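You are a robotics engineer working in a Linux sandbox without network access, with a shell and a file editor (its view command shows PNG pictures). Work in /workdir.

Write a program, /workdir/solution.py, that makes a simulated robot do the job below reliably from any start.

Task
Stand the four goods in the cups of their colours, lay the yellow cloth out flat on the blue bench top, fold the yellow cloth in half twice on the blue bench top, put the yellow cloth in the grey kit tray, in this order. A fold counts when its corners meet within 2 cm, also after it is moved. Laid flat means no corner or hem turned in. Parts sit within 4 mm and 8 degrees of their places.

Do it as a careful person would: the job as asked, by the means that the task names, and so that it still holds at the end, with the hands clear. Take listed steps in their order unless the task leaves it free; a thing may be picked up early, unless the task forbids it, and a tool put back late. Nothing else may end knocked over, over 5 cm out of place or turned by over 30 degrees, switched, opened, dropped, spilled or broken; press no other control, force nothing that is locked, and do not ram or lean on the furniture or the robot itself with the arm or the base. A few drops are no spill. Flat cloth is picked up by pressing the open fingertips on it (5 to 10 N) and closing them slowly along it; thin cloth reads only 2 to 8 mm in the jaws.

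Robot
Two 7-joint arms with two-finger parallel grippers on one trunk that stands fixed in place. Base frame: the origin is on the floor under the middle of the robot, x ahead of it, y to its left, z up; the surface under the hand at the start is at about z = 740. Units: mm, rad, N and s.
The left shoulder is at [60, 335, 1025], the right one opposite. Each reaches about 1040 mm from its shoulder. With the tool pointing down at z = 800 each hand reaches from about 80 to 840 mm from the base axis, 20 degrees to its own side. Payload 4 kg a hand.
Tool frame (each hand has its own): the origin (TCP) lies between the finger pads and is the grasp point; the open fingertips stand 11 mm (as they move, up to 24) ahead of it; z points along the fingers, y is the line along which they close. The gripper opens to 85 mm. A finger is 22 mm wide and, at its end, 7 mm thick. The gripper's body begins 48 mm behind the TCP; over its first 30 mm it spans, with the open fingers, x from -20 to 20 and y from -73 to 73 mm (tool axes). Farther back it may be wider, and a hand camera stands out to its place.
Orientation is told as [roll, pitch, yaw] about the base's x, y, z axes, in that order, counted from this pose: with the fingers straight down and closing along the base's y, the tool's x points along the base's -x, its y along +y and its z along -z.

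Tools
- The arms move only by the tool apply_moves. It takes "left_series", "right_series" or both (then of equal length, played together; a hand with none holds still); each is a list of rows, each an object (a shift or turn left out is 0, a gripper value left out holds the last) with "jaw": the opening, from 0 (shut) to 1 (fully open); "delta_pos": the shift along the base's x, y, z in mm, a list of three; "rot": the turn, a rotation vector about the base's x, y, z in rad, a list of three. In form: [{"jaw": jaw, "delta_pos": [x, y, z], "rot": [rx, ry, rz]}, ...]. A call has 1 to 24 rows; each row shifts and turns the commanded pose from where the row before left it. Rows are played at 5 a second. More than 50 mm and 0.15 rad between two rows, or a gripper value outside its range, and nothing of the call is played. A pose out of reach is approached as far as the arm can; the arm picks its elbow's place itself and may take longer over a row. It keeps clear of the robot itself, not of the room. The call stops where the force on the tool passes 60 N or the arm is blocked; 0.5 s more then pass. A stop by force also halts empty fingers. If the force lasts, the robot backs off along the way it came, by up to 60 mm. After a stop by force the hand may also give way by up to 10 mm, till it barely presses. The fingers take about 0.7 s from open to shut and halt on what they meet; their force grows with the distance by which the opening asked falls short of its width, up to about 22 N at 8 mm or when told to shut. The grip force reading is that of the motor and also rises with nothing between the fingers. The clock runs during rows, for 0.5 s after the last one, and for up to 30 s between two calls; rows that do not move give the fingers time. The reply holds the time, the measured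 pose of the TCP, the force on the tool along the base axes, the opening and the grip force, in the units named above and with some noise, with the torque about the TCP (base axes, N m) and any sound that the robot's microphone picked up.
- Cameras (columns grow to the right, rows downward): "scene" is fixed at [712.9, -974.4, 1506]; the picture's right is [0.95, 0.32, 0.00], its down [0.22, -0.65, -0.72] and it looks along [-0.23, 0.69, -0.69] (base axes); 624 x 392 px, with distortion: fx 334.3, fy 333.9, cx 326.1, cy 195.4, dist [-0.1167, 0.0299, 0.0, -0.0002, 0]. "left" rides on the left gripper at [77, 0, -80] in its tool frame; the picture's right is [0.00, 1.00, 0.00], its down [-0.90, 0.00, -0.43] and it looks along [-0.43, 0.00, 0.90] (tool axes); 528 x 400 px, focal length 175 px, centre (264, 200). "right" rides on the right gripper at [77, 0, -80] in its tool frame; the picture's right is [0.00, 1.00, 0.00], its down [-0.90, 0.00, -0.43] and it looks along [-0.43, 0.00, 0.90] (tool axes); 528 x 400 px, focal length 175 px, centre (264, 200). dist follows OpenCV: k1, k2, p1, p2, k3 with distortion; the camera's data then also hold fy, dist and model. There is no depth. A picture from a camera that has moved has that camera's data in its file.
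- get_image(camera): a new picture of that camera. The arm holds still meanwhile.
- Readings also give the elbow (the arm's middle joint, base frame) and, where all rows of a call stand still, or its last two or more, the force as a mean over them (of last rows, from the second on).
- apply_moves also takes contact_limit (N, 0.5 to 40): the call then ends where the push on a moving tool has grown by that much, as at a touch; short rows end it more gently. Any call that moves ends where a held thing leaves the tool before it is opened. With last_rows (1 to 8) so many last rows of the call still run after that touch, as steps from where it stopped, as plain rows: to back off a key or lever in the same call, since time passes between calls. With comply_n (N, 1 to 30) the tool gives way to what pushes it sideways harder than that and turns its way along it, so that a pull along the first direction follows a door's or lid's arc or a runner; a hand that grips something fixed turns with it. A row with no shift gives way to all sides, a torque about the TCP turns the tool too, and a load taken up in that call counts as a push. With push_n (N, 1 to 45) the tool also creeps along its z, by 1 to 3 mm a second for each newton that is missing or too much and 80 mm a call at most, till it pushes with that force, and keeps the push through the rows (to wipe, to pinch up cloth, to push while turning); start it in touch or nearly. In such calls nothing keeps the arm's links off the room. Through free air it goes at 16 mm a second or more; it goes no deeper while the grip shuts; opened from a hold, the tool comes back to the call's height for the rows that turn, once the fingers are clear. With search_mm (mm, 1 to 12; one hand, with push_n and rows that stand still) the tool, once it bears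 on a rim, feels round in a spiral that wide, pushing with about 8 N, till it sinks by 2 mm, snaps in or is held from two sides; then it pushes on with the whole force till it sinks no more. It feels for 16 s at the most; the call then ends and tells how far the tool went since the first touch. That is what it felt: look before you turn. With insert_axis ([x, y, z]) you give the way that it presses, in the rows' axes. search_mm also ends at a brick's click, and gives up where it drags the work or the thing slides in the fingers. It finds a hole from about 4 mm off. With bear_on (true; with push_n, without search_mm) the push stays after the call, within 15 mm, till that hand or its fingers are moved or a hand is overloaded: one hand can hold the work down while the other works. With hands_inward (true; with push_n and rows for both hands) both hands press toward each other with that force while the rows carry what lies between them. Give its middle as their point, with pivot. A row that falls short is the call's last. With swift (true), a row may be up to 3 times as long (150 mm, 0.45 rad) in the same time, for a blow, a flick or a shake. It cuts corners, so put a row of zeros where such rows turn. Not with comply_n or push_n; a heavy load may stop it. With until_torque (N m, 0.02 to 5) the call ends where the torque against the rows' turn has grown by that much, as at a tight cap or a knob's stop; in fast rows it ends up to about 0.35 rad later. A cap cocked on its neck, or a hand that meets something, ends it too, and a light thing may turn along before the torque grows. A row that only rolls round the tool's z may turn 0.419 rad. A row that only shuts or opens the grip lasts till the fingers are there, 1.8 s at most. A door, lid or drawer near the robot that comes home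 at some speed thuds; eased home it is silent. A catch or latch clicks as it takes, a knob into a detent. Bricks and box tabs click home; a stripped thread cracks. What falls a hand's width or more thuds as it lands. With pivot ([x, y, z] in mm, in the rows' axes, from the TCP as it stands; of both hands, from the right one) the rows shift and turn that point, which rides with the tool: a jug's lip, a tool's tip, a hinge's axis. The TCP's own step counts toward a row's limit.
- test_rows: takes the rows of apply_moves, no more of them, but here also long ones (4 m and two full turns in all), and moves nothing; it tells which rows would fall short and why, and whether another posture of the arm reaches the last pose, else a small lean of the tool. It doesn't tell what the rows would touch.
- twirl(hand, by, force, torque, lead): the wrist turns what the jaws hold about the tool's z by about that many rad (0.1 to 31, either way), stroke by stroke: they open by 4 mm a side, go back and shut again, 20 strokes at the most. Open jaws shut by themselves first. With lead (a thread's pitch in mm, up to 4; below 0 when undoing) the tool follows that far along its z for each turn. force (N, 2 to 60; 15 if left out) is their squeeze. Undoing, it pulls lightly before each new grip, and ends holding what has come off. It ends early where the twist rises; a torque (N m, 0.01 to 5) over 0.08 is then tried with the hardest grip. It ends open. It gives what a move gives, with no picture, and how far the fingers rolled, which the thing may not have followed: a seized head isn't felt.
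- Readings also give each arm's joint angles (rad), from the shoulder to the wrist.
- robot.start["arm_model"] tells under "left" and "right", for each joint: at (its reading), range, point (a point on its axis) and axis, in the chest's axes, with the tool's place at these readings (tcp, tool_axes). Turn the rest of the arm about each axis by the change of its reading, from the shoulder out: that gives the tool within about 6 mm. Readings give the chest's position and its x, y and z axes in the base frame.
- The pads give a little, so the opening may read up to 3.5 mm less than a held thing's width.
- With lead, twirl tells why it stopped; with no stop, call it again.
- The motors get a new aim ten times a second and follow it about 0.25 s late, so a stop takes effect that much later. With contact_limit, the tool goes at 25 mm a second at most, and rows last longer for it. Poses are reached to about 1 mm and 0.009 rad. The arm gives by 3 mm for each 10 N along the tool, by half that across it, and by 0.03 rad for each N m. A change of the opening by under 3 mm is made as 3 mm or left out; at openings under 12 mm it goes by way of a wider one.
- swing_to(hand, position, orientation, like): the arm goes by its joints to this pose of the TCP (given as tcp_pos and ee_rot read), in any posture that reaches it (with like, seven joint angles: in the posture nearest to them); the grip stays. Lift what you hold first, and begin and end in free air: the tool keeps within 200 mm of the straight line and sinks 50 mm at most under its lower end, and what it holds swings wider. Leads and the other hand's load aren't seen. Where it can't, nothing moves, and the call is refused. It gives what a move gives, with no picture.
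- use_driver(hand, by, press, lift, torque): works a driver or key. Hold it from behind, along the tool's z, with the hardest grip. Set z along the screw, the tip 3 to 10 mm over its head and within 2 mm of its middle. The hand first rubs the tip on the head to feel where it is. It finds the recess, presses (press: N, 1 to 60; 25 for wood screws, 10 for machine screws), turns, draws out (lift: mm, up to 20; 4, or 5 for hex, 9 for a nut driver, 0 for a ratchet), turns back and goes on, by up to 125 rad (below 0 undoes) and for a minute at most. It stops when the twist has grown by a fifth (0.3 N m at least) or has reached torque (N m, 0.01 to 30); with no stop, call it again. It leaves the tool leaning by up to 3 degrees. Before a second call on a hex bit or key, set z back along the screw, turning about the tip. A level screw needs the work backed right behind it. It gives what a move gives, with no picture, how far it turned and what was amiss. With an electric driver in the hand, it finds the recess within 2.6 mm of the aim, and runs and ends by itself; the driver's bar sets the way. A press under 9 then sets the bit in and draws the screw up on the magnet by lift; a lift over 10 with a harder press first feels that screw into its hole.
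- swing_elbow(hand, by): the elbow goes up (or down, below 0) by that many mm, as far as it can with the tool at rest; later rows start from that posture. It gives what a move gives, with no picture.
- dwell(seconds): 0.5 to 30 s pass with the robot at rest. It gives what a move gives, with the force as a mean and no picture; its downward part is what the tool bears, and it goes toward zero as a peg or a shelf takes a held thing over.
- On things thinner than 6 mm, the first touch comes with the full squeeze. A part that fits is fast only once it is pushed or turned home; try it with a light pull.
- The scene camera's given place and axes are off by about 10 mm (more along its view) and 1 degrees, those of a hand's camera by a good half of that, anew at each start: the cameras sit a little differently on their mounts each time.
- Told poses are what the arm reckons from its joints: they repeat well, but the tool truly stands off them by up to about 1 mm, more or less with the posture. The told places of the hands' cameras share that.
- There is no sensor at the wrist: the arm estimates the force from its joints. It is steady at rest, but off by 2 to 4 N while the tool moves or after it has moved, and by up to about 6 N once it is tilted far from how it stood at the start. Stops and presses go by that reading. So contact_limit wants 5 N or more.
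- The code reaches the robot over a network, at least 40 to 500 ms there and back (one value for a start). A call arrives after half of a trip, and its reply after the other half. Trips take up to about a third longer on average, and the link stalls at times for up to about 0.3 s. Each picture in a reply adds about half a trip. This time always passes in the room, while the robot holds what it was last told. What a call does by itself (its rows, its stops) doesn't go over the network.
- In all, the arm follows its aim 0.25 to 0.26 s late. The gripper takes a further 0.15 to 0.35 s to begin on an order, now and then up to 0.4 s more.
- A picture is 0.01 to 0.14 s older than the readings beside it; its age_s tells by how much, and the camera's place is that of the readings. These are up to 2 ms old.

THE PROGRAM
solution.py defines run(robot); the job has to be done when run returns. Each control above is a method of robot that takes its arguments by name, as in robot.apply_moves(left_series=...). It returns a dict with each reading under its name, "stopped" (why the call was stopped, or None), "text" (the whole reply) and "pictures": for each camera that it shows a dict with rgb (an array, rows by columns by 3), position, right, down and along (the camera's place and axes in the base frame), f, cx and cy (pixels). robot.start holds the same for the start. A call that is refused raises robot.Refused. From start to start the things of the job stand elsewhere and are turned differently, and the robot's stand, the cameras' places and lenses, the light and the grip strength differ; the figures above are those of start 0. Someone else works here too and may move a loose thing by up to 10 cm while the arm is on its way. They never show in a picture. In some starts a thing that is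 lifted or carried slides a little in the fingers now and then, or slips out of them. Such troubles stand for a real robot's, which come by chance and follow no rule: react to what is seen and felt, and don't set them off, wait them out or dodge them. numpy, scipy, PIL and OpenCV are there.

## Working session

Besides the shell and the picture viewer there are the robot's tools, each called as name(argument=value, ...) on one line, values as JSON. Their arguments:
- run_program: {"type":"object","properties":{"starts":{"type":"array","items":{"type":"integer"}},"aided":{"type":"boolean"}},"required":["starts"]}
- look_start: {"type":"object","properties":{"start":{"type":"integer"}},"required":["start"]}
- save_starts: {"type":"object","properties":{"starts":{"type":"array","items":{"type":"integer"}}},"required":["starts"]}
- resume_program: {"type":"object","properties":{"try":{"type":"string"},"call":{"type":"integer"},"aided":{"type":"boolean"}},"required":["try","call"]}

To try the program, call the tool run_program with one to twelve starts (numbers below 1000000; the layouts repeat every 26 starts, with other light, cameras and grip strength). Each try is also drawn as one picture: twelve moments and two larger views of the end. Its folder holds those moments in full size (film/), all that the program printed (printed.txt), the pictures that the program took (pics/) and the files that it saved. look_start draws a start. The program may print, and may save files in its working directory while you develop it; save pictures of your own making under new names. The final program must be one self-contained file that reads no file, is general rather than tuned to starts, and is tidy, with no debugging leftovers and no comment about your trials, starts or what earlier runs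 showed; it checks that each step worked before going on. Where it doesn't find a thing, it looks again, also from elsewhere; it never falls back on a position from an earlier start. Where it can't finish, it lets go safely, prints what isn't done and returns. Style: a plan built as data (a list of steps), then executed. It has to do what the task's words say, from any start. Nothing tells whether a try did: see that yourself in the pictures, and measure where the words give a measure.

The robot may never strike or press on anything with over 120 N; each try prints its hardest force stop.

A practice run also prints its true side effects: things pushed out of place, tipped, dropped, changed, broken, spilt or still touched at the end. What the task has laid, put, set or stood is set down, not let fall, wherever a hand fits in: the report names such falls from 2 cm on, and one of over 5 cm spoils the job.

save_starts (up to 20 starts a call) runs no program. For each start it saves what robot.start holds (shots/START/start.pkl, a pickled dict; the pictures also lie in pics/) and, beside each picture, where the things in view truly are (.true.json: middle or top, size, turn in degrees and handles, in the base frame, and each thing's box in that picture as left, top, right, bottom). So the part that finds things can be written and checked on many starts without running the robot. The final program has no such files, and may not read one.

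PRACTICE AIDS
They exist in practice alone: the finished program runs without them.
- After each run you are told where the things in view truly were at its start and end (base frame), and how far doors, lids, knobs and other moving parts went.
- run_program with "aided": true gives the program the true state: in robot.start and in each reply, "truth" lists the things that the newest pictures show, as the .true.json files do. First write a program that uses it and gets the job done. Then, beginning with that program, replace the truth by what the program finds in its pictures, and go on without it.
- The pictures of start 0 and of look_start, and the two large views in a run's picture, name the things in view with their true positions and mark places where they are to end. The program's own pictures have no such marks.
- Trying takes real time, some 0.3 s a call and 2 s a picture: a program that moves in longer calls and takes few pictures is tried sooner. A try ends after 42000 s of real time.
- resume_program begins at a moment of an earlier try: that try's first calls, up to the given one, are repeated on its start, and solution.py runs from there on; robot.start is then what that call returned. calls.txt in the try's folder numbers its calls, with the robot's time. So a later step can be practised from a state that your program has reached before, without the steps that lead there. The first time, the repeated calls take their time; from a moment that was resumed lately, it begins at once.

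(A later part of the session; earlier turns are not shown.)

```bash
cd /workdir && sed -n 48,80p src/76_fold.py; cat src/90_plan.py; cat src/10_head.py; cat exp/dbg.py
```

```text
        """Where the tip of the finger under the overhanging corner belongs."""
        x = bench.near - 15
        return np.array([x, self.near_open[1] + (x - self.near_open[0]) * np.tan(heading(self.axis)) + (20 if norm(self.far_open - self.near_open) > 0.75 * CLOTH else 24)])

    def crease_grip(self, inset, depth, outline=None):
        """The grip in which one finger stands on the cloth while the other sweeps the crease up against it, and its pose.
        That finger holds the better the less the hand leans."""
        side, point, opening = across(self.axis), self.near_crease + inset * self.axis, depth + 13
        if outline:
            offsets = outline.points - point
            point = point + side * (offsets[np.abs(offsets @ self.axis) < 11] @ side).max(initial=-20.0)
        grip = Grip(point + (opening / 2 - depth) * side, heading(self.axis) + np.pi, opening, -opening / 2 * side)
        return grip, reaching("left", at(grip.xy, BENCH_Z + 6), grip.yaw, opening, level=True, closest=256.0)


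def aslant(tip, jaw, yaw=np.pi, way=np.pi / 2, slope=SLOPE):
    """The pose with the fingers sloping down toward a heading, and the tip of the lower finger's pad at tip."""
    rot = tool(yaw, 0.0, slope * along(way))
    return Pose(tip + jaw / 2 * rot[:, 1] * np.sign(rot[2, 1]) - fingertip(jaw) * rot[:, 2], rot, jaw)


def check_folds(outline, length, leeway=0.0):
    """Layers that do not lie on each other make the outline too large or ragged, and crumpled ones too small."""
    excess = np.sort(np.linalg.norm(np.roll(outline.tips, -1, 0) - outline.tips, axis=1)) - np.repeat([CLOTH / 2, length], 2)
    debug("size?", outline.spread, excess, outline.corner_gaps, outline.raggedness)
    if max(excess.max() - 16, -25 - excess.min(), outline.corner_gaps.max() - 17) > leeway + VAR["lee"] * (length < CLOTH):
        raise Spoilt("the folds are uneven")


def plan_first_fold(job):
    """The lift by both ends of the cloth's middle line, or None if the arms cannot make it."""
    sides = np.roll(job.cloth.frame, -1, 0) - job.cloth.frame
    grips = side_grips(job.cloth, int(abs(sides[0, 1]) > abs(sides[1, 1])), 0.5, 12.0, 2 * PLEAT)
# ---------------------------------------------------------------- the plan

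def stand_clear(job):
    """Check that the goods still stand in their cups, and take the hands away."""
    check_cups(job)
    if len(job.seated) < len(GOODS):
        stand_goods(job)
    job.shift(PARKED)


def leave_cloth(job):
    free_hands(job)
    look_at_cloth(job)


# After trouble in a step, the hands let go by its release and it is tried again; if the cloth is spoilt,
# the plan goes on so many steps back.
Step = namedtuple("Step", "title action release back tries")

PLAN = [
    Step("find the bench and the tray", get_bearings, Job.unwind, back=0, tries=2),
    Step("stand the four goods in their cups", stand_goods, free_carrier, back=0, tries=3),
    Step("lay the cloth out flat", spread_cloth, free_hands, back=0, tries=2),
    Step("fold the cloth in half", fold_once, leave_cloth, back=1, tries=7),
    Step("fold the cloth in half again", fold_again, leave_cloth, back=2, tries=6),
    Step("put the cloth in the tray", stow_cloth, leave_cloth, back=3, tries=5),
    Step("check the tray and stand clear", stand_clear, free_carrier, back=0, tries=2),
]


def run(robot):
    job, index, failures = Job(robot), 0, [0] * len(PLAN)
    while index < len(PLAN):
        step = PLAN[index]
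        try:
            step.action(job)
            note(f"Done: {step.title}.")
            index += 1
        except Trouble as trouble:
            note(f"Could not {step.title}: {trouble}.")
            with contextlib.suppress(Trouble):
                step.release(job)
            failures[index] += 1
            if failures[index] == step.tries:
                with contextlib.suppress(Trouble):
                    job.shift(PARKED)
                note("Not done: " + "; ".join(step.title for step in PLAN[index:]) + ".")
                return
            index -= step.back if isinstance(trouble, Spoilt) else 0
"""Stand four goods in their cups, spread a cloth, fold it twice and lay it in the tray.

Lengths are in mm and angles in rad, in the robot's base frame unless said otherwise.
The job is the list PLAN at the end of this file; run() works through it.
"""
import contextlib
import itertools
from collections import namedtuple
from functools import cached_property

import cv2
import numpy as np
from scipy.ndimage import gaussian_filter1d, map_coordinates, minimum_filter1d
from scipy.optimize import least_squares
from scipy.spatial.transform import Rotation

HANDS = ("left", "right")
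SIDE = {"left": 1.0, "right": -1.0}
UP = np.array([0.0, 0.0, 1.0])
BENCH_Z = 740.0


class Trouble(Exception):
    """A step cannot go on as planned."""


class Spoilt(Trouble):
    """The cloth has lost its shape and has to be spread anew."""


def note(*words):
    """Tell how the job is going."""
    print(*words)


def norm(v):
    return float(np.linalg.norm(v))


def unit(v):
    v = np.asarray(v, float)
    return v / max(norm(v), 1e-9)


def wrap(angle):
    return (angle + np.pi) % (2 * np.pi) - np.pi


def heading(v):
    return float(np.arctan2(v[1], v[0]))


def along(angle):
    return np.array([np.cos(angle), np.sin(angle)])


def across(v):
    """A level vector turned a quarter turn to the left."""
    return np.array([-v[1], v[0]])


def turned(v, angle):
    """Level vectors (one or many) turned to the left."""
    return np.asarray(v, float) @ np.array([along(angle), across(along(angle))])


def at(xy, z):
    """Level coordinates (one point or many) raised to a height."""
    xy = np.asarray(xy, float)[..., :2]
    return np.concatenate([xy, np.broadcast_to(np.asarray(z, float)[..., None], xy.shape[:-1] + (1,))], -1)


def turn(rotvec):
    return Rotation.from_rotvec(rotvec).as_matrix()
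# ======== dev helpers for the cloth stage
import os
_LIMIT = 1000
VAR = dict(trip=2.0, bias=9.0, lee=8.0, pics=True)
def truth(job):
    for e in _LOG[::-1]:
        for t in e[1].get('truth') or []:
            if 'own_corners' in t: return t
def debug_tell(job, label, outline=None):
    t = truth(job)
    if not t: note(label, 'call', len(_LOG) - 1); return
    c = np.array(t['own_corners'])
    d = [norm(c[k] - c[(k + 1) % 4]) for k in range(4)] + [norm(c[0] - c[2]), norm(c[1] - c[3])]
    note(label, 'call', len(_LOG) - 1, c.astype(int).tolist(), np.round(d).astype(int).tolist(), 'open', t['lies_open'], 'top', t['top_z'], 'err %.0f/%.0f' % (max(d), max(norm((a - b)[:2]) for a in c for b in c)))
def debug_look(job, hands, label):
    t = truth(job); a = job.arms
    if t:
        c = np.array(t['own_corners']); c = c[np.argsort(c[:, 2])]
        note('res', label, 'call', len(_LOG), 'rel', (c - a.tip('right')).round().astype(int).tolist(), 'jaws', a.opening('right'), a.opening('left'), 'tip', a.tip('right').round(), 'F', a.force('right').round())
    if VAR['pics']:
        for h in hands.split(): job.look(h)
def debug_corner(job, k, gap):
    note('corner', len(_LOG) - 1, k, gap)
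def debug_hold(hold, lay, kind='fold'):
    note('hold', len(_LOG) - 1, {h: [*np.round(g.xy, 1).tolist(), round(float(g.yaw), 2), g.opening] for h, g in hold.grips.items()}, 'span', hold.span, 'lay', lay.end, lay.direction, round(norm(lay.end - lay.stops[0].middle)), kind, 'slack', hold.slack, 'drag' if lay.over_edge else 'land')
def debug_stroke(poses, push=0):
    note('stroke', [[(p.pos + p.rot[:, 2] * fingertip(0.0))[:2].round().astype(int).tolist() for p in path] for path in poses.values()], 'comfort', 0, [round(slant(p[0]), 2) for p in poses.values()])
def soft_goods(job):
    try: stand_goods(job)
    except Trouble as t: note('goods failed', t); free_carrier(job)
PLAN[1] = PLAN[1]._replace(action=soft_goods)
```

```bash
cd /workdir && cat src/60_goods.py src/64_goods_move.py
```

```text
# ---------------------------------------------------------------- keeping track of the tray and the goods

CARRIER = "right"


def in_cup(job, colour):
    return standing(GOODS[colour], job.tray.cup(colour), TRAY_FLOOR_Z)


def set_tray(job, tray):
    """Note where the tray is, along with the goods that stand in it."""
    job.tray = tray
    job.goods.update({colour: in_cup(job, colour) for colour in job.seated})


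def see_tray(job, view, held=None):
    """Update the tray's place from a picture. Returns whether the cups were where they were expected."""
    placings = [in_cup(job, colour) for colour in job.seated] + ([held] if held else [])
    hidden = sum(silhouette(view, p._replace(foot=p.foot + UP * max(CUP_RIM_Z - p.foot[2], 0))) for p in placings)
    tray = refit_tray(view, job.tray, hidden)
    debug("tray", tray, job.tray)
    if tray:
        set_tray(job, tray)
    return bool(tray)


def find_tray(job):
    """Look at the tray from above and follow it if it has been shifted."""
    for z, twist in ((1000.0, 0.3), (930.0, 1.5), (1060.0, 0.9), (950.0, 2.8), (900.0, 0.3)):
        middle = job.tray.point(CUP_ROW / 2, 0)
        view = job.look_from(CARRIER, viewpoint(CARRIER, middle, z, facing(CARRIER, middle, twist), 0.1))
        if see_tray(job, view):
            return
        set_tray(job, match_tray(view, job.tray) or job.tray)
        if see_tray(job, view):
            return
    raise Trouble("the tray was not found again")


def sight_of(job, view, colour):
    return Sight(view, GOODS[colour], job.bench, job.tray)


def shows_seated(job, view, colour):
    """Whether a picture from the side shows the good upright in its cup: by its body above the rim or,
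    where little of that shows, by its colour filling the cup's mouth."""
    sight, cup = sight_of(job, view, colour), job.tray.cup(colour)
    if len(sight.pixels) >= 40:
        return sight.left_out(in_cup(job, colour), 2) < 0.1
    mouth = cup + CUPS[colour][1] * (0.25 * unit(view.eye[:2] - cup) + np.r_[0.15 * circle(6), 0.35 * circle(12)])
    return sample(view.mask(colour), view.project(at(mouth, CUP_RIM_Z))).mean() > 0.8


def examine(job, colour, place):
    """Look at a good from several sides to tell how it stands or lies."""
    sights = []
    poses = [viewpoint(CARRIER, place, TRAVEL_Z + 15, facing(CARRIER, place, twist)) for twist in (0.2, 1.4, 2.6, 3.8, 4.9)]
    for pose in [pose for pose in poses if job.wall_gap(pose) > 15]:
        sights += filter(None, [sight_of(job, job.look_from(CARRIER, pose), colour)])
        placing = locate_good(sights) if len(sights) >= 3 else None
        if placing:
            debug("examined", placing.foot, placing.axis)
            floor = TRAY_FLOOR_Z if job.tray.distance(placing.foot) < 0 else BENCH_Z
            return standing(placing.good, placing.middle, floor) if placing.upright and placing.foot[2] < floor + 8 else placing
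    return None


def find_goods(job, colours, views):
    """Note where these goods are: from the given pictures if they show them standing, else by searching
    the bench and examining what shows their colour. A good that may have fallen is always examined, since
    it can look upright from its foot's side."""
    job.lost |= set(colours)
    tours = itertools.chain(bench_tour(job), bench_tour(job, 900.0))
    patience = {colour: 2 for colour in colours}
    while views:
        for colour in job.lost & set(colours):
            sights = sorted(filter(None, (sight_of(job, view, colour) for view in views)), key=lambda s: -s.sure.sum())
            placing = next(filter(None, (spot_standing(sight, job.tray) for sight in sights[:2])), None)
            if sights and patience[colour] and (colour in job.upset or not placing):
                patience[colour] -= 1
                placing = examine(job, colour, sights[0].place())
            if placing:
                job.goods[colour] = placing
                job.lost.remove(colour)
                job.upset.discard(colour)
        views = list(itertools.islice(tours, 1)) if job.lost & set(colours) else []


def check_cups(job):
    """Look at the row of cups from the side, note which goods stand in them, and find the others."""
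    yaws = job.tray.yaw + np.array([-0.5, -0.15, 0.3, np.pi - 0.5, np.pi, np.pi + 0.5])
    poses = [Pose(at(job.tray.point(CUP_ROW, 0) - 70 * along(yaw), TRAVEL_Z + 20), tool(yaw), JAW_MAX) for yaw in yaws]
    seated = set()
    for pose in [pose for pose in poses if ease(CARRIER, pose.pos, pose.rot) > 0 and job.wall_gap(pose) > 15][:3]:
        view = job.look_from(CARRIER, pose)
        if not see_tray(job, view):
            find_tray(job)
        seated |= {colour for colour in GOODS if shows_seated(job, view, colour)}
        debug("check", seated)
        if job.seated <= seated:
            break
    job.seated = seated
    job.lost -= seated
    job.upset -= seated
    set_tray(job, job.tray)
    find_goods(job, set(GOODS) - seated, job.views[-3:])
# ---------------------------------------------------------------- standing the goods in their cups

class Load:
    """A good in the fingers."""

    def __init__(self, job, placing):
        self.job, self.good, self.grip, self.gripped = job, placing.good, job.pose(CARRIER), placing
        self.slid = 0.0

    def at(self, pose=None):
        return self.gripped.carried(self.grip, pose or self.job.pose(CARRIER))

    @property
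    def held(self):
        return self.job.arms.opening(CARRIER) > girth(self.good)

    def locate(self, view):
        """Find from a picture how the good has slid in the fingers, down and along the pads.
        Returns by how much it has sunk, and whether it still sits well."""
        placing, here = self.at(), self.job.pose(CARRIER)
        sight = sight_of(self.job, view, self.good.colour)
        if not sight or sight.misfit(placing) < 0.06:
            return 0.0, True
        sideways = unit(np.cross(here.rot[:, 1], UP))
        options = []
        for down, aside in itertools.product(np.arange(0.0, np.clip(placing.foot[2] - BENCH_Z, 1, 60), 2.0), np.arange(-18.0, 19, 6)):
            moved = placing._replace(foot=placing.foot - down * UP + aside * sideways)
            options.append((sight.misfit(moved) + 0.0015 * down + 0.008 * abs(aside), down, aside, moved))
        misfit, down, aside, moved = min(options, key=lambda option: option[0])
        debug("slide", down, aside, sight.misfit(placing), misfit, here.jaw)
        if down <= 6 and not aside:
            return 0.0, misfit < 0.3
        self.gripped = moved.carried(here, self.grip)
        self.slid += down
        return down, misfit < 0.3 and self.slid < 20 and not aside

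    def check(self):
        """Look at the good in the fingers, and raise the hand by as much as it has sunk. Returns the picture."""
        job = self.job
        view = job.look(CARRIER)
        if not self.held:
            raise Trouble("it slipped out of the fingers")
        sunk, sits_well = self.locate(view)
        if sunk:
            job.go({CARRIER: Pose(job.arms.pos(CARRIER) + sunk * UP), "step": 13})
        if not sits_well:
            raise Trouble("it slid in the fingers")
        return view

    def lower(self, floor):
        """Lower the good until it bears on something. Returns how far above the floor it then seems to be."""
        def gap():
            return self.at().cloud()[:, 2].min() - floor

        for _ in range(3):
            before = gap()
            touched = self.job.arms.move({CARRIER: Pose(self.job.arms.pos(CARRIER) - UP * (before + 6 + self.slid)), "step": 5},
                                         contact_limit=6.0)
            if not self.held:
                raise Trouble("it slipped out of the fingers")
            if gap() < 3 or not touched or before - gap() < 1.5:
                break
        return gap()


def take(job, transfer):
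    """Close in on the good, checking its place on the way, and grip it. Returns None if it was not there."""
    placing, pick = transfer.placing, transfer.pick
    good = placing.good
    stations = [above(pick), pick]
    if placing.upright and pick.rot[2, 0] > 0.1:
        # Pitched like this, the camera would look straight down on the good's head and miss its body.
        rot = tool(yaw_of(pick.rot))
        stations.insert(0, drawn_in(CARRIER, above(Pose(pick.pos + 25 * rot[:, 0], rot, pick.jaw))))
    view = job.look_from(CARRIER, stations[0])
    for index in range(len(stations)):
        view = job.look(CARRIER) if index else view
        seen = refit_good(sight_of(job, view, good.colour), placing)
        debug("seen", seen and seen.foot, bare_share(view, placing))
        if seen and norm(seen.middle - placing.middle) < 7 and seen.axis @ placing.axis > 0.99:
            if abs(unit(view.eye - placing.middle) @ placing.axis) < 0.96:
                stations = [station._replace(pos=station.pos + seen.middle - placing.middle) for station in stations]
                placing = seen
        elif seen or bare_share(view, placing) > 0.25:
            job.go(job.rise(CARRIER))
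            find_goods(job, [good.colour], [view])
            return None
        goal = stations[min(index + 1, len(stations) - 1)]
        if norm(goal.pos - job.arms.pos(CARRIER)) > 1.2:
            job.go({CARRIER: Pose(at(goal.pos, max(job.arms.pos(CARRIER)[2], goal.pos[2])), goal.rot)},
                   {CARRIER: goal, "step": 25}, {})
    job.go({CARRIER: Pose(jaw=2 * girth(good) + 6)}, {CARRIER: Pose(jaw=0.0), "rows": 3})
    here = job.pose(CARRIER)
    closing = here.rot[:, 1]
    load = Load(job, Placing(good, placing.foot - closing * (closing @ (placing.foot - here.pos)),
                             unit(placing.axis - closing * (closing @ placing.axis))))
    if not load.held:
        raise Trouble("the fingers missed it")
    return load


def carry(job, load, path):
    """Take the load through the poses of a path. Where it would push the tray if it slid down, it is checked
    at short intervals. Returns the last picture."""
    points, slid = job.obstacles(load.good.colour)[:, :2], load.slid
    risky = [np.linalg.norm(points[:, None] - load.at(pose).cloud()[::5, :2], axis=2).min() < 7 for pose in path]
    part = []
    for index, pose in enumerate(path, 1):
        part.append({CARRIER: pose._replace(pos=pose.pos + (load.slid - slid) * UP)})
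        if index == len(path) or risky[index] and len(part) > 1:
            job.go(*part, {})
            view, part = load.check(), []
    return view


def put_down(job, load, transfer):
    """Carry the load to where the transfer ends and set it down there."""
    view = carry(job, load, carry_path(job, load.at(), transfer))
    if not transfer.into_cup:
        load.lower(BENCH_Z)
        return
    if not see_tray(job, view, load.at()):
        raise Trouble("the cups are not where they were")
    here = job.pose(CARRIER)
    rot = turn(np.cross(load.at().axis, UP)) @ here.rot
    shift = in_cup(job, load.good.colour).point(34.0) - load.at(Pose(here.pos, rot)).foot
    legs = [{CARRIER: Pose(here.pos + at(shift, max(shift[2], 0.0)), rot), "step": 13}]
    carry(job, load, job.arms.trace(legs)[CARRIER][1:])
    gap = load.lower(TRAY_FLOOR_Z)
    debug("gap", gap, job.arms.force(CARRIER))
    if 7 < gap < 30:
        job.arms.move({CARRIER: Pose(), "rows": 3}, push_n=6.0, search_mm=5.0, insert_axis=[0.0, 0.0, -1.0])
        gap = load.at().foot[2] - TRAY_FLOOR_Z
        debug("searched", gap)
    if gap > 15:
        raise Trouble("it does not go into its cup")


def set_aside(job, load):
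    """Set a good that is still in the fingers down on the nearest bare place, on the bench or in the tray's bay."""
    load.locate(job.look(CARRIER))
    here, cloud = job.pose(CARRIER), load.at().cloud()
    points = np.concatenate([job.obstacles(load.good.colour), job.heap])
    high = here.pos + UP * max(TRAY_RIM_Z + 12 - cloud[:, 2].min(), 0.0)
    shifts = np.stack(np.meshgrid(*[np.arange(-150.0, 151, 10)] * 2, [0.0]), -1).reshape(-1, 3)

    def is_free(shift):
        low = here._replace(pos=here.pos + shift - UP * (cloud[:, 2].min() - TRAY_FLOOR_Z), jaw=wide(load.good))
        return (np.linalg.norm(points[:, None, :2] - (cloud[::5] + shift)[:, :2], axis=2).min() > 16
                and job.bench.margins(cloud + shift).min() > 35 and pose_merit(job, low, points) >= 0
                and all(hand_gap(here._replace(pos=high + share * shift), points) > 1 for share in (0.25, 0.5, 0.75)))

    shift = next(filter(is_free, sorted(shifts, key=norm)), np.zeros(3))
    debug("aside", shift)
    if shift.any():
        job.go({CARRIER: Pose(high), "step": 13}, {CARRIER: Pose(high + shift), "step": 13}, {})
    load.lower(TRAY_FLOOR_Z if job.tray.distance(load.at().middle) < 0 else BENCH_Z)


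def let_go(job, opening):
    """Open the fingers, gently at first, and lift the hand away."""
    job.go({CARRIER: Pose(jaw=min(job.arms.opening(CARRIER) + 12, opening)), "rows": 3}, {CARRIER: Pose(jaw=opening), "rows": 2})
    job.go({**job.rise(CARRIER), "step": 30})


def free_carrier(job):
    """Set down a good that is still in the fingers, aside or else where it is, and lift the hand away."""
    load, job.load = job.load, None
    for set_down in (set_aside, lambda *_: load.lower(BENCH_Z)):
        with contextlib.suppress(Trouble):
            if load and load.held:
                set_down(job, load)
            break
    with contextlib.suppress(Trouble):
        let_go(job, wide(load.good) if load else min(job.arms.opening(CARRIER) + 12, JAW_MAX))
    job.unwind()


def move_good(job, transfer):
    """Carry out a transfer; after a mishap, free the hand and look where things are."""
    good = transfer.placing.good
    try:
        job.load = take(job, transfer)
        if job.load:
            debug("held", job.load.at().foot, job.load.grip.jaw)
            put_down(job, job.load, transfer)
            job.goods[good.colour], job.load = job.load.at(), None
            let_go(job, transfer.put.jaw)
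            view = job.look(CARRIER)
            if not transfer.into_cup:
                find_goods(job, [good.colour], [view])
                return
            job.seated.add(good.colour)
            if not shows_seated(job, view, good.colour):
                job.upset.add(good.colour)
                check_cups(job)
    except Trouble as trouble:
        note(f"The {good.name} needs another try: {trouble}.")
        free_carrier(job)
        job.views.clear()
        job.upset.add(good.colour)
        check_cups(job)


def stand_goods(job):
    """Stand every good in its cup, shortest first where the others leave room for it."""
    job.go({"left": job.resting("left")})
    find_goods(job, set(GOODS) - job.seated, job.views[-8:])
    fruitless = 0
    for _ in range(14):
        transfers = []
        waiting = [colour for colour in GOODS if colour not in job.lost | job.seated]
        # A good that lies about may be in the others' way, so it comes first.
        for colour in sorted(waiting, key=lambda colour: job.goods[colour].upright):
            transfers.append(plan_transfer(job, job.goods[colour]))
            if transfers[-1].merit > -80:
                break
        transfer = max(transfers, key=lambda option: option.merit, default=None)
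        if transfer and transfer.merit > -145:
            debug("plan", transfer.placing.good.colour, transfer.placing.foot, transfer.placing.axis, transfer.into_cup, transfer.merit, transfer.pick.pos, transfer.pick.rot[:, 2], yaw_of(transfer.pick.rot), yaw_of(transfer.put.rot))
            move_good(job, transfer)
        else:
            check_cups(job)
            fruitless += 1
            if len(job.seated) == len(GOODS):
                return
            if fruitless > 2:
                break
    raise Trouble("not in its cup: " + ", ".join(GOODS[colour].name for colour in GOODS if colour not in job.seated))
```

```bash
cd /workdir && cat src/62_goods_plan.py src/45_goods_seen.py
```

```text
# ---------------------------------------------------------------- planning how to move a good

# A way to move a good: the hand's pose where it takes it and where it lets go, and whether that is the cup.
Transfer = namedtuple("Transfer", "placing pick put into_cup merit")


def wide(good):
    return 2 * girth(good) + 24


def ajar(good):
    return 2 * girth(good) + 9


def grip_height(good, pitch):
    """The lowest grip that keeps the fingertips above the cup's rim and the palm clear of the good's top."""
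    for height in np.arange(good.grip[0], good.grip[1] + 1, 2.0):
        pose = Pose(UP * height, tool(0.0, pitch), 2 * girth(good))
        if hand_corners(pose)[:, 2].min() > 24 and hand_gap(pose, standing(good, [0, 0], 0.0).cloud(), slice(5)) > 4:
            return height
    return None


def pose_merit(job, pose, points, heap=()):
    """How safe and easy a pose is, along with the straight way up from it; 0 is the least to accept."""
    points = points[np.linalg.norm(points[:, :2] - pose.pos[:2], axis=1) < 230]
    high = pose._replace(pos=pose.pos + 90 * UP)
    merit = min(14.0, ease(CARRIER, pose.pos, pose.rot), ease(CARRIER, high.pos, high.rot))
    if merit >= 0:
        merit = min(merit, job.wall_gap(pose) - 15, hand_gap(pose, heap) + 4)
    for lift in (0, 25, 55):
        if merit >= 0:
            merit = min(merit, hand_gap(pose._replace(pos=pose.pos + lift * UP), points) - 2.5)
    return merit


def best_yaw(job, pose, pivot, points, heap=()):
    """The pose turned about the upright line through pivot to its best yaw, as (merit, pose)."""
    spins = [turn(UP * (facing(CARRIER, pivot[:2], twist) - yaw_of(pose.rot))) for twist in np.arange(0.25, 5.2, 0.2)]
    poses = [Pose(pivot + spin @ (pose.pos - pivot), spin @ pose.rot, pose.jaw) for spin in spins]
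    merits = [pose_merit(job, pose, points, heap) for pose in poses]
    best = max(range(len(poses)), key=lambda k: merits[k] - 0.05 * abs(k - 6) - 50 * (merits[k] < 0))
    return merits[best], poses[best]


def free_spot(job, good, near):
    """A bare place on the bench, within easy reach, to put a good on for a new grip."""
    bench = job.bench
    grid = np.stack(np.meshgrid(np.arange(max(bench.near + 90, 380), min(bench.far - 130, 660), 20.0),
                                np.arange(bench.right + 70, 80, 20.0)), -1).reshape(-1, 2)
    taken = np.concatenate([job.obstacles(good.colour), job.heap])[::3, :2]
    room = np.minimum(np.linalg.norm(grid[:, None] - taken, axis=2).min(1), job.tray.distance(grid))
    return grid[np.argmax(np.minimum(room, 90) - 0.08 * np.linalg.norm(grid - near, axis=1))]


def upright_transfers(job, placing, spot, points):
    """Ways to take a standing good to its cup or, where that fails, to the spot."""
    good = placing.good
    for pitch in (0.0, 0.3, -0.3, 0.5, -0.5, 0.7, -0.7, 0.9, -0.9):
        height = grip_height(good, pitch)
        if height is None:
            continue
        hand = Pose(placing.point(height), tool(0.0, pitch), wide(good))
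        pick_merit, pick = best_yaw(job, hand, hand.pos, points, job.heap)
        cost = 5 * abs(pitch) + 0.6 * (height - good.grip[0])
        for target, into_cup in ((in_cup(job, good.colour), True), (standing(good, spot), False)):
            hand = hand._replace(pos=target.point(height), jaw=ajar(good) if into_cup else wide(good))
            merit, put = best_yaw(job, hand, hand.pos, points, () if into_cup else job.heap)
            merit = min(0.4 * pick_merit, merit)
            yield Transfer(placing, pick, put, into_cup, merit - cost - 30 * (not into_cup) - 100 * (merit < 0))
            if merit >= 0 or pick_merit < 0:
                break


def fallen_transfers(job, placing, spot, points, roll):
    """Ways to stand a fallen good up on the spot or, where the hand cannot lean enough, to lay it there,
    with the hand rolled about the good's axis by so much."""
    good, slope = placing.good, np.arcsin(placing.axis[2])
    floor = TRAY_FLOOR_Z if job.tray.distance(placing.middle) < 0 else BENCH_Z
    upward = unit(UP - placing.axis * placing.axis[2])
    for lean, way, opening in itertools.product((0.8, 0.55, 1.0, 0.3, 0.0, -0.4, -0.7), (1, -1), (wide(good), ajar(good) + 3)):
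        rot = turn(roll * placing.axis) @ tool(heading(placing.axis) + (np.pi if way < 0 else 0.0), way * lean)
        corners = hand_corners(Pose(np.zeros(3), rot, 2 * girth(good)))
        start = placing.point(min(good.body[-1][0] - 12, 40.0))
        picks = [Pose(start - rot[:, 2] * ((corners @ upward).min() + dip) / (rot[:, 2] @ upward), rot, opening)
                 for dip in (13.0, 10.0, 7.5, 5.0)]
        picks = [(pose_merit(job, pick, points, job.heap) + 1.5, pick) for pick in picks
                 if pick.pos[2] + corners[:, 2].min() > floor + 2]
        if not picks:
            continue
        pick_merit, pick = next((entry for entry in picks if entry[0] >= 0), picks[-1])
        stands = lean + slope > 0.5
        swing = turn(unit(np.cross(placing.axis, UP)) * (stands * np.pi / 2 - slope))
        rest = Placing(good, at(spot, BENCH_Z + girth(good) * (not stands)), swing @ placing.axis)
        hand = Pose(rest.foot + swing @ (pick.pos - placing.foot), swing @ rot, wide(good))
        merit, put = best_yaw(job, hand, rest.middle, points, job.heap) if pick_merit >= 0 else (pick_merit, hand)
        merit = min(merit, pick_merit, 4.0)
        cost = 30 + 20 * (not stands) + 5 * abs(lean + slope - 0.8) + (wide(good) - opening) / 4 + 10 * abs(roll)
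        yield Transfer(placing, pick, put, False, merit - cost - 100 * (merit < 0))


def plan_transfer(job, placing):
    spot, points = free_spot(job, placing.good, placing.foot[:2]), job.obstacles(placing.good.colour)
    options = [Transfer(placing, None, None, False, -np.inf)]
    if placing.upright:
        options += upright_transfers(job, placing, spot, points)
    else:
        for roll in (0.0, 0.2, -0.2, 0.4, -0.4, 0.6, -0.6):
            options += fallen_transfers(job, placing, spot, points, roll)
            if max(option.merit for option in options) > -80:
                break
    return max(options, key=lambda option: option.merit)


def segment_gaps(start, end, points):
    """Level distances from each of the points to each of the segments from start to end."""
    start, end = np.broadcast_arrays(np.atleast_2d(start), np.atleast_2d(end))
    way, offsets = (end - start)[:, None], points[:, :2] - start[:, None]
    share = np.clip((offsets * way).sum(2) / ((way ** 2).sum(2) + 1e-9), 0, 1)
    return np.linalg.norm(offsets - share[..., None] * way, axis=2)


def route(job, start, gates, points, room):
    """The short level way from start by one bend to one of the gates that leaves most room to the points,
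    as (bend, gate)."""
    bends = np.stack(np.meshgrid(*[np.arange(-400.0, 401, 40)] * 2), -1).reshape(-1, 2) + start
    bends = bends[(job.bench.margins(bends).min(1) > min(job.bench.margins(start).min() - 1, 70))]
    wanted = np.minimum(room, np.linalg.norm(points[:, :2] - start, axis=1) - 1)
    options = []
    for gate in gates:
        gaps = np.minimum(segment_gaps(start, bends, points), segment_gaps(bends, gate, points))
        cost = (np.linalg.norm(bends - start, axis=1) + np.linalg.norm(bends - gate, axis=1)
                + 30 * np.max(wanted - gaps, axis=1, initial=0.0))
        options.append((cost.min(), bends[cost.argmin()], gate))
    return min(options, key=lambda option: option[0])[1:]


def carry_path(job, held, transfer):
    """Poses, row by row, that carry the held good slowly and as low as what lies on its way allows, so that
    it stays upright if it slips. They end beside its cup, from where the camera sees that, or over its spot."""
    here, put = job.pose(CARRIER), transfer.put
    points = np.concatenate([job.obstacles(held.good.colour), job.heap])
    start, goal = held.middle[:2], held.carried(here, put)
    sides = sorted((transfer.into_cup * side * put.rot[:, 1] for side in (-80, 80)),
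                   key=lambda side: -ease(CARRIER, put.pos + side + 45 * UP, put.rot))
    gates = [(goal.middle + side)[:2] for side in sides[:1 + (ease(CARRIER, put.pos + sides[1] + 45 * UP, put.rot) > -6)]]
    for foot_z in BENCH_Z + np.array([44.0, 70, 100, 135]):
        bend, gate = route(job, start, gates, points[points[:, 2] > foot_z - 10][::3], girth(held.good) + 32)
        first = here.pos + UP * max(foot_z - held.cloud()[:, 2].min(), 0.0)
        last = put.pos + UP * (foot_z - goal.cloud()[:, 2].min())
        first[2] = max(first[2], last[2])
        legs = [Pose(first), Pose(at(bend + here.pos[:2] - start, first[2]), put.rot if norm(bend - start) > norm(gate - bend) else None),
                Pose(last + at(gate - goal.middle[:2], 0.0), put.rot), Pose(last)]
        legs = [{CARRIER: pose, "step": 13} for pose in legs]
        gap = 99.0
        for pose in job.arms.trace(legs)[CARRIER]:
            if norm((pose.pos - here.pos)[:2]) > 8 and norm((pose.pos - last)[:2]) > 8:
                near = points[np.linalg.norm(points[:, :2] - pose.pos[:2], axis=1) < 190]
                load = held.carried(here, pose).cloud()[::2]
                pose = pose._replace(jaw=here.jaw)
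                gap = min(gap, hand_gap(pose, near), job.wall_gap(pose),
                          np.linalg.norm(near[::2, None] - load, axis=2).min(initial=99.0) - 1)
        debug("carry", foot_z, bend, gate, gap)
        if gap > 7:
            break
    return job.arms.trace(legs[:-1])[CARRIER][1:]
# ---------------------------------------------------------------- finding the goods

# Turned shapes as (height, radius): the coloured body, then the head above it, which is light (1) or
# dark (-1). grip: least and greatest height of the TCP above the foot.
Good = namedtuple("Good", "name colour body head tone grip")
GOODS = {good.colour: good for good in (
    Good("keyboard brush", "orange", [(0, 10.2), (2, 11.2), (42, 11.2)], [(42, 11.0), (52, 11.0), (74, 12.0)], -1, (50, 54)),
    Good("swab tube", "purple", [(0, 13.0), (2, 13.5), (78, 13.5)], [(78, 14.5), (92, 14.5)], 1, (54, 62)),
    Good("spray bottle", "teal", [(0, 14.5), (2, 16.6), (68, 16.6), (75, 14.2), (80, 10.5)],
         [(80, 10.0), (93, 10.0), (94, 7.0), (109, 7.0)], 1, (62, 70)),
    Good("air blower", "red", [(0, 16.0), (8, 19.4), (20, 20.4), (40, 20.4), (52, 18.0), (60, 14.5), (66, 7.4)],
         [(66, 6.0), (112, 1.6)], -1, (48, 70)))}


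class Placing(namedtuple("Placing", "good foot axis")):
    """A good in space: the middle of its foot and the direction from there to its top."""

    @property
    def upright(self):
        return self.axis[2] > 0.95

    @property
    def middle(self):
        return self.point(self.good.body[-1][0] / 2)

    def point(self, height):
        return self.foot + np.multiply.outer(height, self.axis)

    def surface(self, profile, count=28):
        heights, radii = np.array(profile, float).T
        first = unit(np.cross(self.axis, UP if abs(self.axis[2]) < 0.7 else [1.0, 0.0, 0.0]))
        ring = circle(count) @ np.array([first, np.cross(self.axis, first)])
        return (self.point(heights)[:, None] + radii[:, None, None] * ring).reshape(-1, 3)

    def cloud(self):
        """Points all over the good."""
        heights, radii = np.array(self.good.body + self.good.head, float).T
        levels = np.linspace(0, heights[-1], int(heights[-1] / 8) + 2)
        return self.surface(list(zip(levels, np.interp(levels, heights, radii))), 12)

    def carried(self, before, after):
        """Where the good is once the hand that holds it has gone from one pose to another."""
        change = after.rot @ before.rot.T
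        return Placing(self.good, after.pos + change @ (self.foot - before.pos), change @ self.axis)


def girth(good):
    return max(radius for _, radius in good.body)


def standing(good, xy, floor=BENCH_Z):
    return Placing(good, at(xy, floor), UP)


def leaning(good, middle, yaw, slope):
    axis = at(along(yaw) * np.cos(slope), np.sin(slope))
    return Placing(good, middle - axis * good.body[-1][0] / 2, axis)


def hull_distance(corners, points):
    """Signed distance in pixels from points to the convex hull of corners, below 0 inside it."""
    hull = corners[cv2.convexHull(corners.astype(np.float32), returnPoints=False)[:, 0]]
    sides = np.roll(hull, -1, 0) - hull
    normals = np.stack([sides[:, 1], -sides[:, 0]], 1) / (np.linalg.norm(sides, axis=1, keepdims=True) + 1e-9)
    return (points @ normals.T - (normals * hull).sum(1)).max(1)


def silhouette(view, placing):
    shape = view.fill(placing.surface(placing.good.body))
    for part in zip(placing.good.head, placing.good.head[1:]):
        shape |= view.fill(placing.surface(part))
    return shape


def bare_share(view, placing):
    """The share of a placing's silhouette that shows bare bench."""
    core = cv2.erode(silhouette(view, placing), disc(1)) > 0
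    return float(view.mask("blue")[core].mean()) if core.any() else 1.0


class Sight:
    """What one picture shows of a good's coloured body, leaving out the cup of the same colour."""

    def __init__(self, view, good, bench, tray):
        self.view, self.good = view, good
        cup = tray.cup(good.colour) + circle(24) * (CUPS[good.colour][1] + 3)
        cup = view.fill(np.array([at(cup, TRAY_FLOOR_Z), at(cup, CUP_RIM_Z)]), 2)
        mask = cv2.morphologyEx(view.mask(good.colour) & ~cup, cv2.MORPH_OPEN, np.ones((3, 3), np.uint8))
        off = bench.margins(view.on_level(np.stack([columns, rows], 1), BENCH_Z + 30)).min(1) < -45
        mask[rows[off], columns[off]] = 0
        if mask.any():
            labels = cv2.connectedComponents(cv2.dilate(mask, disc(16)))[1]
            mask &= labels == np.bincount(labels[mask > 0]).argmax()
        self.mask, self.pixels = mask > 0, np.argwhere(mask)[:, ::-1]
        self.outline, normals = view.outline(mask)
        # Only where the ground shows beyond it is the outline surely the body's own and not a label's.
        beyond = self.outline + 3.5 * normals
        self.sure = sample(view.mask("blue"), beyond) > 0.5
        if self.sure.sum() < 0.25 * len(beyond):
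            self.sure |= sample(view.backdrop & ~cup, beyond) > 0.5

    def __bool__(self):
        return len(self.pixels) >= 25 and len(self.outline) >= 12

    def place(self):
        return self.view.on_level(self.pixels.mean(0), BENCH_Z + 25)

    def errors(self, placing):
        distance = hull_distance(self.view.project(placing.surface(self.good.body)), self.outline)
        return np.where(self.sure | (distance > 0), distance, 0.05 * distance)

    def left_out(self, placing, grow=1):
        """The share of the body's pixels that lie outside a placing."""
        return 1 - self.view.fill(placing.surface(self.good.body), grow)[self.mask].mean()

    def misfit(self, placing):
        return self.left_out(placing) + bare_share(self.view, placing)

    def head_tone(self, placing):
        """How well the picture's brightness at a placing's head suits the good's head."""
        heights = np.linspace(self.good.head[0][0] + 5, self.good.head[-1][0] - 4, 6)
        return self.good.tone * sample(self.view.hsv[..., 2], self.view.project(placing.point(heights))).mean()


def fit_outlines(sights, build, guess, spread):
    """Fit the placing build(params) to the outlines in one or more pictures."""
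    params, spread = np.array(guess, float), np.array(spread, float)
    for scale in (4.0, 0.6):
        params = least_squares(lambda p: np.concatenate([s.errors(build(p)) for s in sights] + [(p - guess) / spread]),
                               params, loss="cauchy", f_scale=scale, x_scale=spread, max_nfev=15).x
    return build(params)


def refit_good(sight, placing):
    """The placing shifted and turned on its level to suit a picture, or None if it does not suit it."""
    def build(params):
        spin = turn(UP * params[2])
        return Placing(placing.good, placing.middle + at(params, 0.0) + spin @ (placing.foot - placing.middle), spin @ placing.axis)

    if not sight:
        return None
    placing = fit_outlines([sight], build, np.zeros(3), [60.0, 60.0, 1.0])
    return placing if sight.misfit(placing) < 0.16 else None


def spot_standing(sight, tray):
    floor = TRAY_FLOOR_Z if tray.distance(sight.place()) < 0 else BENCH_Z
    return refit_good(sight, standing(sight.good, sight.place(), floor))


def locate_good(sights):
    """The good in any attitude, from pictures taken from several sides; or None."""
    good, first = sights[0].good, max(sights, key=lambda sight: len(sight.pixels))
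    rays = [unit(at(sight.place(), BENCH_Z + 25) - sight.view.eye) for sight in sights]
    planes = [np.eye(3) - np.outer(ray, ray) for ray in rays]
    middle = np.linalg.solve(sum(planes), sum(plane @ sight.view.eye for plane, sight in zip(planes, sights)))
    middle[2] = np.clip(middle[2], BENCH_Z + girth(good), BENCH_Z + 70)
    yaw = heading(np.linalg.eigh(np.cov(first.view.on_level(first.pixels, middle[2]).T))[1][:, 1])
    options = []
    for way, slope in ((0.0, 0.0), (np.pi, 0.0), (0.0, 0.7), (np.pi, 0.7), (0.0, np.pi / 2)):
        placing = fit_outlines(sights, lambda p: leaning(good, p[:3], *p[3:]), np.r_[middle, yaw + way, slope],
                               [30.0, 30.0, 15.0, 0.7, 0.3])
        misfit = np.mean([sight.misfit(placing) for sight in sights])
        spread = np.mean(np.concatenate([np.minimum(np.abs(sight.errors(placing)), 3.0)[sight.sure] for sight in sights] + [[0.0]]))
        options.append((misfit + 0.05 * spread - 0.4 * np.mean([sight.head_tone(placing) for sight in sights]), misfit, placing))
    _, misfit, placing = min(options, key=lambda option: option[0])
    return placing if misfit < 0.25 else None
```

```bash
cd /workdir && cat src/50_job.py; grep -n "def viewpoint" -A14 src/*.py | cut -d- -f3- | head -30; grep -n "def facing" -A6 src/*.py | cut -d- -f3-
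```

```text
# ---------------------------------------------------------------- what the robot knows, and looking around

def hand_boxes(opening):
    """The hand as boxes in tool axes: their middles and half sizes."""
    tip, half = fingertip(opening), opening / 2
    spans = [((-20, 20), (-max(half + 31, 58), max(half + 31, 58)), (-78, -48)),    # body
             ((-42, 42), (-62, 62), (-105, -78)),
             ((-62, 46), (-46, 46), (-330, -105)),                                # wrist
             ((35, 108), (-16, 16), (-112, -62)),                                 # camera
             ((35, 95), (-48, 48), (-180, -120))]
    for s in (-1, 1):
        spans += [((-11, 11), sorted((s * half, s * (half + 9))), (tip - 22, tip)),
                  ((-13, 13), sorted((s * half, s * (half + 17))), (tip - 42, tip - 22)),
                  ((-20, 20), sorted((s * half, s * (half + 31))), (-48, tip - 42))]
    spans = np.array(spans, float)
    return spans.mean(2), (spans[..., 1] - spans[..., 0]) / 2


def hand_corners(pose):
    middles, halves = hand_boxes(pose.jaw)
    signs = np.array(list(itertools.product((-1, 1), repeat=3)))
    return pose.pos + (middles[:, None] + halves[:, None] * signs).reshape(-1, 3) @ pose.rot.T


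def hand_gap(pose, points, boxes=slice(None)):
    """The least distance from the hand to any of the points."""
    if not len(points):
        return 99.0
    middles, halves = hand_boxes(pose.jaw)
    over = np.abs(((points - pose.pos) @ pose.rot)[:, None] - middles[boxes]) - halves[boxes]
    return float((np.linalg.norm(np.maximum(over, 0), axis=2) + np.minimum(over.max(2), 0)).min())


TRAVEL_Z = BENCH_Z + 135  # fingertips at this height pass over every good


def above(pose, z=TRAVEL_Z):
    """The pose raised until the lowest part of the hand is at z."""
    return pose._replace(pos=pose.pos + UP * (z - hand_corners(pose)[:, 2].min()))


class Job:
    """The robot together with all that it has found out."""

    def __init__(self, robot):
        self.robot, self.arms = robot, Arms(robot)
        self.cameras, self.views = {}, []
        for hand in HANDS:
            picture = robot.start["pictures"][hand]
            self.cameras[hand] = Camera(picture, self.arms.pos(hand))
            self.cameras[hand].balance(picture)
            self.views.append(View(hand, self.cameras[hand], picture, self.arms.pos(hand)))
        self.bench = self.tray = None
        self.goods, self.load = {}, None
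        self.seated, self.lost, self.upset = set(), set(), set()    # colours of goods
        self.heap = np.zeros((0, 3))
        self.cloth = self.crease = None      # the cloth's outline, and the side of it that is its last fold
        self.cloth_place = np.array([500.0, 200.0])
        self.overhang = False                # whether held cloth may hang beyond the bench's edge
        self.missed_folds = 0

    def look(self, hand):
        picture = self.robot.get_image(camera=hand)["pictures"][hand]
        self.views = self.views[-15:] + [View(hand, self.cameras[hand], picture, self.arms.pos(hand))]
        return self.views[-1]

    def pose(self, hand):
        return Pose(self.arms.pos(hand), self.arms.rot(hand), self.arms.opening(hand))

    def go(self, *legs, **options):
        """Move, and treat any stop as trouble."""
        stopped = self.arms.move(*legs, **options)
        if stopped:
            raise Trouble(stopped)

    def draw_back(self, leg):
        """Move open hands off the cloth; that it leaves them on the way is no trouble."""
        if self.arms.move(leg):
            self.go(leg)

    def rise(self, hand):
        """A leg straight up to where the hand passes over all goods, if it is not there yet."""
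        here = self.pose(hand)
        return {hand: Pose(at(here.pos, max(here.pos[2], above(here).pos[2])))}

    def travel(self, hand, goal):
        """Legs that take the empty hand over everything to a pose above the goods."""
        start = self.rise(hand)[hand].pos
        path = self.arms.trace([{hand: Pose(start)}, {hand: goal}])[hand]
        lowest = min(hand_corners(pose._replace(jaw=goal.jaw))[:, 2].min() for pose in path if pose.pos[2] > start[2] - 1 or pose.jaw is not None)
        extra = UP * max(0.0, TRAVEL_Z - 5 - lowest)
        return [{hand: Pose(start + extra)}, {hand: goal._replace(pos=goal.pos + extra)}, {hand: goal}]

    def shift(self, goals):
        """Take both hands over the goods to their goals: together, or one after the other if that keeps the arms apart."""
        def gap(legs):
            path = self.arms.trace(legs)
            return min(15.0, *(arm_gap(dict(zip(HANDS, poses))) for poses in zip(path["left"][1:], path["right"][1:])))

        rise = {**self.rise("left"), **self.rise("right")}
        orders = [[goals]] + [[{hand: goals[hand]} for hand in order] for order in itertools.permutations(HANDS)]
        self.go(*max(([rise] + legs for legs in orders), key=gap), {})

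    def unwind(self):
        """Lift each empty hand whose arm has fallen short of a pose, been blocked or bent its wrist the wrong way,
        and swing that arm back to how it stood at first."""
        start = self.robot.start
        for hand in sorted(self.arms.cramped):
            self.arms.move({hand: Pose(at(self.arms.pos(hand), max(self.arms.pos(hand)[2], TRAVEL_Z + 80)))})
            if self.arms.pos(hand)[2] > TRAVEL_Z + 60:
                with contextlib.suppress(Trouble):
                    self.arms.call("swing_to", hand=hand, position=list(start[hand + "_tcp_pos"]),
                                   orientation=list(start[hand + "_ee_rot"]), like=list(start[hand + "_joint angles"]))
        self.arms.cramped.clear()

    def look_from(self, hand, pose):
        self.go(*self.travel(hand, pose), {})
        return self.look(hand)

    def wall_gap(self, pose):
        """The least distance from the hand to the walls behind and left of the bench."""
        return float(self.bench.margins(hand_corners(pose))[:, [1, 3]].min())

    def obstacles(self, without=None):
        """Points on the tray and on the goods."""
        ahead, left = (np.linspace(-half, half, int(half / 4)) for half in TRAY_HALF)
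        rim = [self.tray.point(u, v) for u in ahead for v in left[[0, -1]]]
        rim += [self.tray.point(u, v) for u in (ahead[0], CUP_ROW - 35, ahead[-1]) for v in left]
        cups = [self.tray.cup(colour) + (radius + 2) * circle(16) for colour, (_, radius) in CUPS.items()]
        goods = [placing.cloud() for colour, placing in self.goods.items() if colour != without]
        return np.concatenate([at(rim, TRAY_RIM_Z), at(np.concatenate(cups), CUP_RIM_Z)] + goods)

    def resting(self, hand):
        """A pose high up at the hand's own side, out of the other hand's way."""
        y = min(self.bench.left - 190, 340.0) if hand == "left" else -400.0
        return Pose(np.array([400.0, y, 1080.0]), tool(SIDE[hand] * 1.2), JAW_MAX)


def viewpoint(hand, xy, z, yaw, pitch=0.0):
    """A pose from which the hand's camera has xy well in view, drawn in until the arm reaches it."""
    rot = tool(yaw, pitch)
    pos = at(xy, z) + at(along(yaw), 0.0) * (77 - (z + 80 - BENCH_Z) * np.tan(0.36 - pitch))
    for _ in range(60):
        if ease(hand, pos, rot) > 0:
            break
        outward = unit(at(pos - SHOULDER[hand], 0.0))
        pos = pos + 10 * outward * (1 if norm((pos - SHOULDER[hand])[:2]) < 450 else -1)
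    return Pose(pos, rot, JAW_MAX)


def facing(hand, xy, twist):
    """The yaw that points away from the hand's shoulder toward xy, twisted the way that its wrist turns."""
    return heading(xy - SHOULDER[hand][:2]) + SIDE[hand] * twist


def bench_tour(job, height=1020.0):
    """Pictures from above that together cover the bench."""
    bench = job.bench
    for hand, y in (("right", bench.right + 250), ("right", bench.right + 500), ("left", bench.left - 280)):
        for x in (bench.near + 180, bench.far - 150):
            xy = np.array([x, y])
            other = HANDS[hand == "left"]
            job.go({hand: Pose(at(job.arms.pos(hand), max(job.arms.pos(hand)[2], TRAVEL_Z + 40)))},
                   {hand: viewpoint(hand, xy, height, facing(hand, xy, 0.5)), other: job.resting(other)}, {})
            yield job.look(hand)


def trace_heap(views, bench):
    """Points that are yellow in every picture that shows them."""
    grid = np.stack(np.meshgrid(np.arange(bench.near, bench.far, 12.0), np.arange(bench.right, bench.left, 12.0),
                                BENCH_Z + np.array([8.0, 30, 50, 70])), -1).reshape(-1, 3)
    yellow, bare = np.zeros(len(grid)), np.zeros(len(grid))
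    for view in views:
        pixels = view.project(grid)
        yellow += view.inside(pixels) * sample(view.mask("yellow"), pixels)
        bare += view.inside(pixels) * sample(view.mask("blue"), pixels)
    return grid[(yellow > 1.5) & (bare < 0.5)]


def get_bearings(job):
    """Look at the cups and the bench's edges from several poses, and calibrate both cameras on them."""
    job.bench = rough_bench(job.views)
    job.arms.side_wall = job.bench.left
    found = next(filter(None, map(spot_cups, itertools.chain(job.views[-1:], bench_tour(job)))), None)
    if not found:
        raise Trouble("the tray's cups were not found")
    job.tray = found[0]
    for _ in range(3):
        cups = job.tray.point(CUP_ROW, 0)
        end = np.array([(job.bench.near + job.bench.far) / 2 - 60, job.bench.left - 230])
        views = []
        for z, twist, pitch in ((1000, 0.25, 0.0), (880, 0.25, 0.25), (880, 1.6, 0.1), (880, 3.1, 0.1)):
            left = Pose(at([np.clip(end[0], 420, 600), min(end[1], 330)], z + 15), tool(twist + 0.4 * (twist < 3), 0.0), JAW_MAX)
            job.go({"right": viewpoint("right", cups, z, facing("right", cups, twist), pitch), "left": left}, {})
            views += [job.look(hand) for hand in HANDS]
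        job.bench, job.tray, agreement = calibrate(views, job.cameras)
        if agreement > 0.85:
            job.arms.side_wall = job.bench.left
            job.heap = trace_heap(views, job.bench)
            if len(job.heap):
                job.cloth_place = job.heap[:, :2].mean(0)
            return
    raise Trouble("the cameras could not be calibrated")
src/50_job.py:139:def viewpoint(hand, xy, z, yaw, pitch=0.0):
    """A pose from which the hand's camera has xy well in view, drawn in until the arm reaches it."""
    rot = tool(yaw, pitch)
    pos = at(xy, z) + at(along(yaw), 0.0) * (77 - (z + 80 - BENCH_Z) * np.tan(0.36 - pitch))
    for _ in range(60):
        if ease(hand, pos, rot) > 0:
            break
        outward = unit(at(pos - SHOULDER[hand], 0.0))
        pos = pos + 10 * outward * (1 if norm((pos - SHOULDER[hand])[:2]) < 450 else -1)
    return Pose(pos, rot, JAW_MAX)


def facing(hand, xy, twist):
    """The yaw that points away from the hand's shoulder toward xy, twisted the way that its wrist turns."""
    return heading(xy - SHOULDER[hand][:2]) + SIDE[hand] * twist
src/50_job.py:151:def facing(hand, xy, twist):
    """The yaw that points away from the hand's shoulder toward xy, twisted the way that its wrist turns."""
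    return heading(xy - SHOULDER[hand][:2]) + SIDE[hand] * twist


def bench_tour(job, height=1020.0):
    """Pictures from above that together cover the bench."""
```

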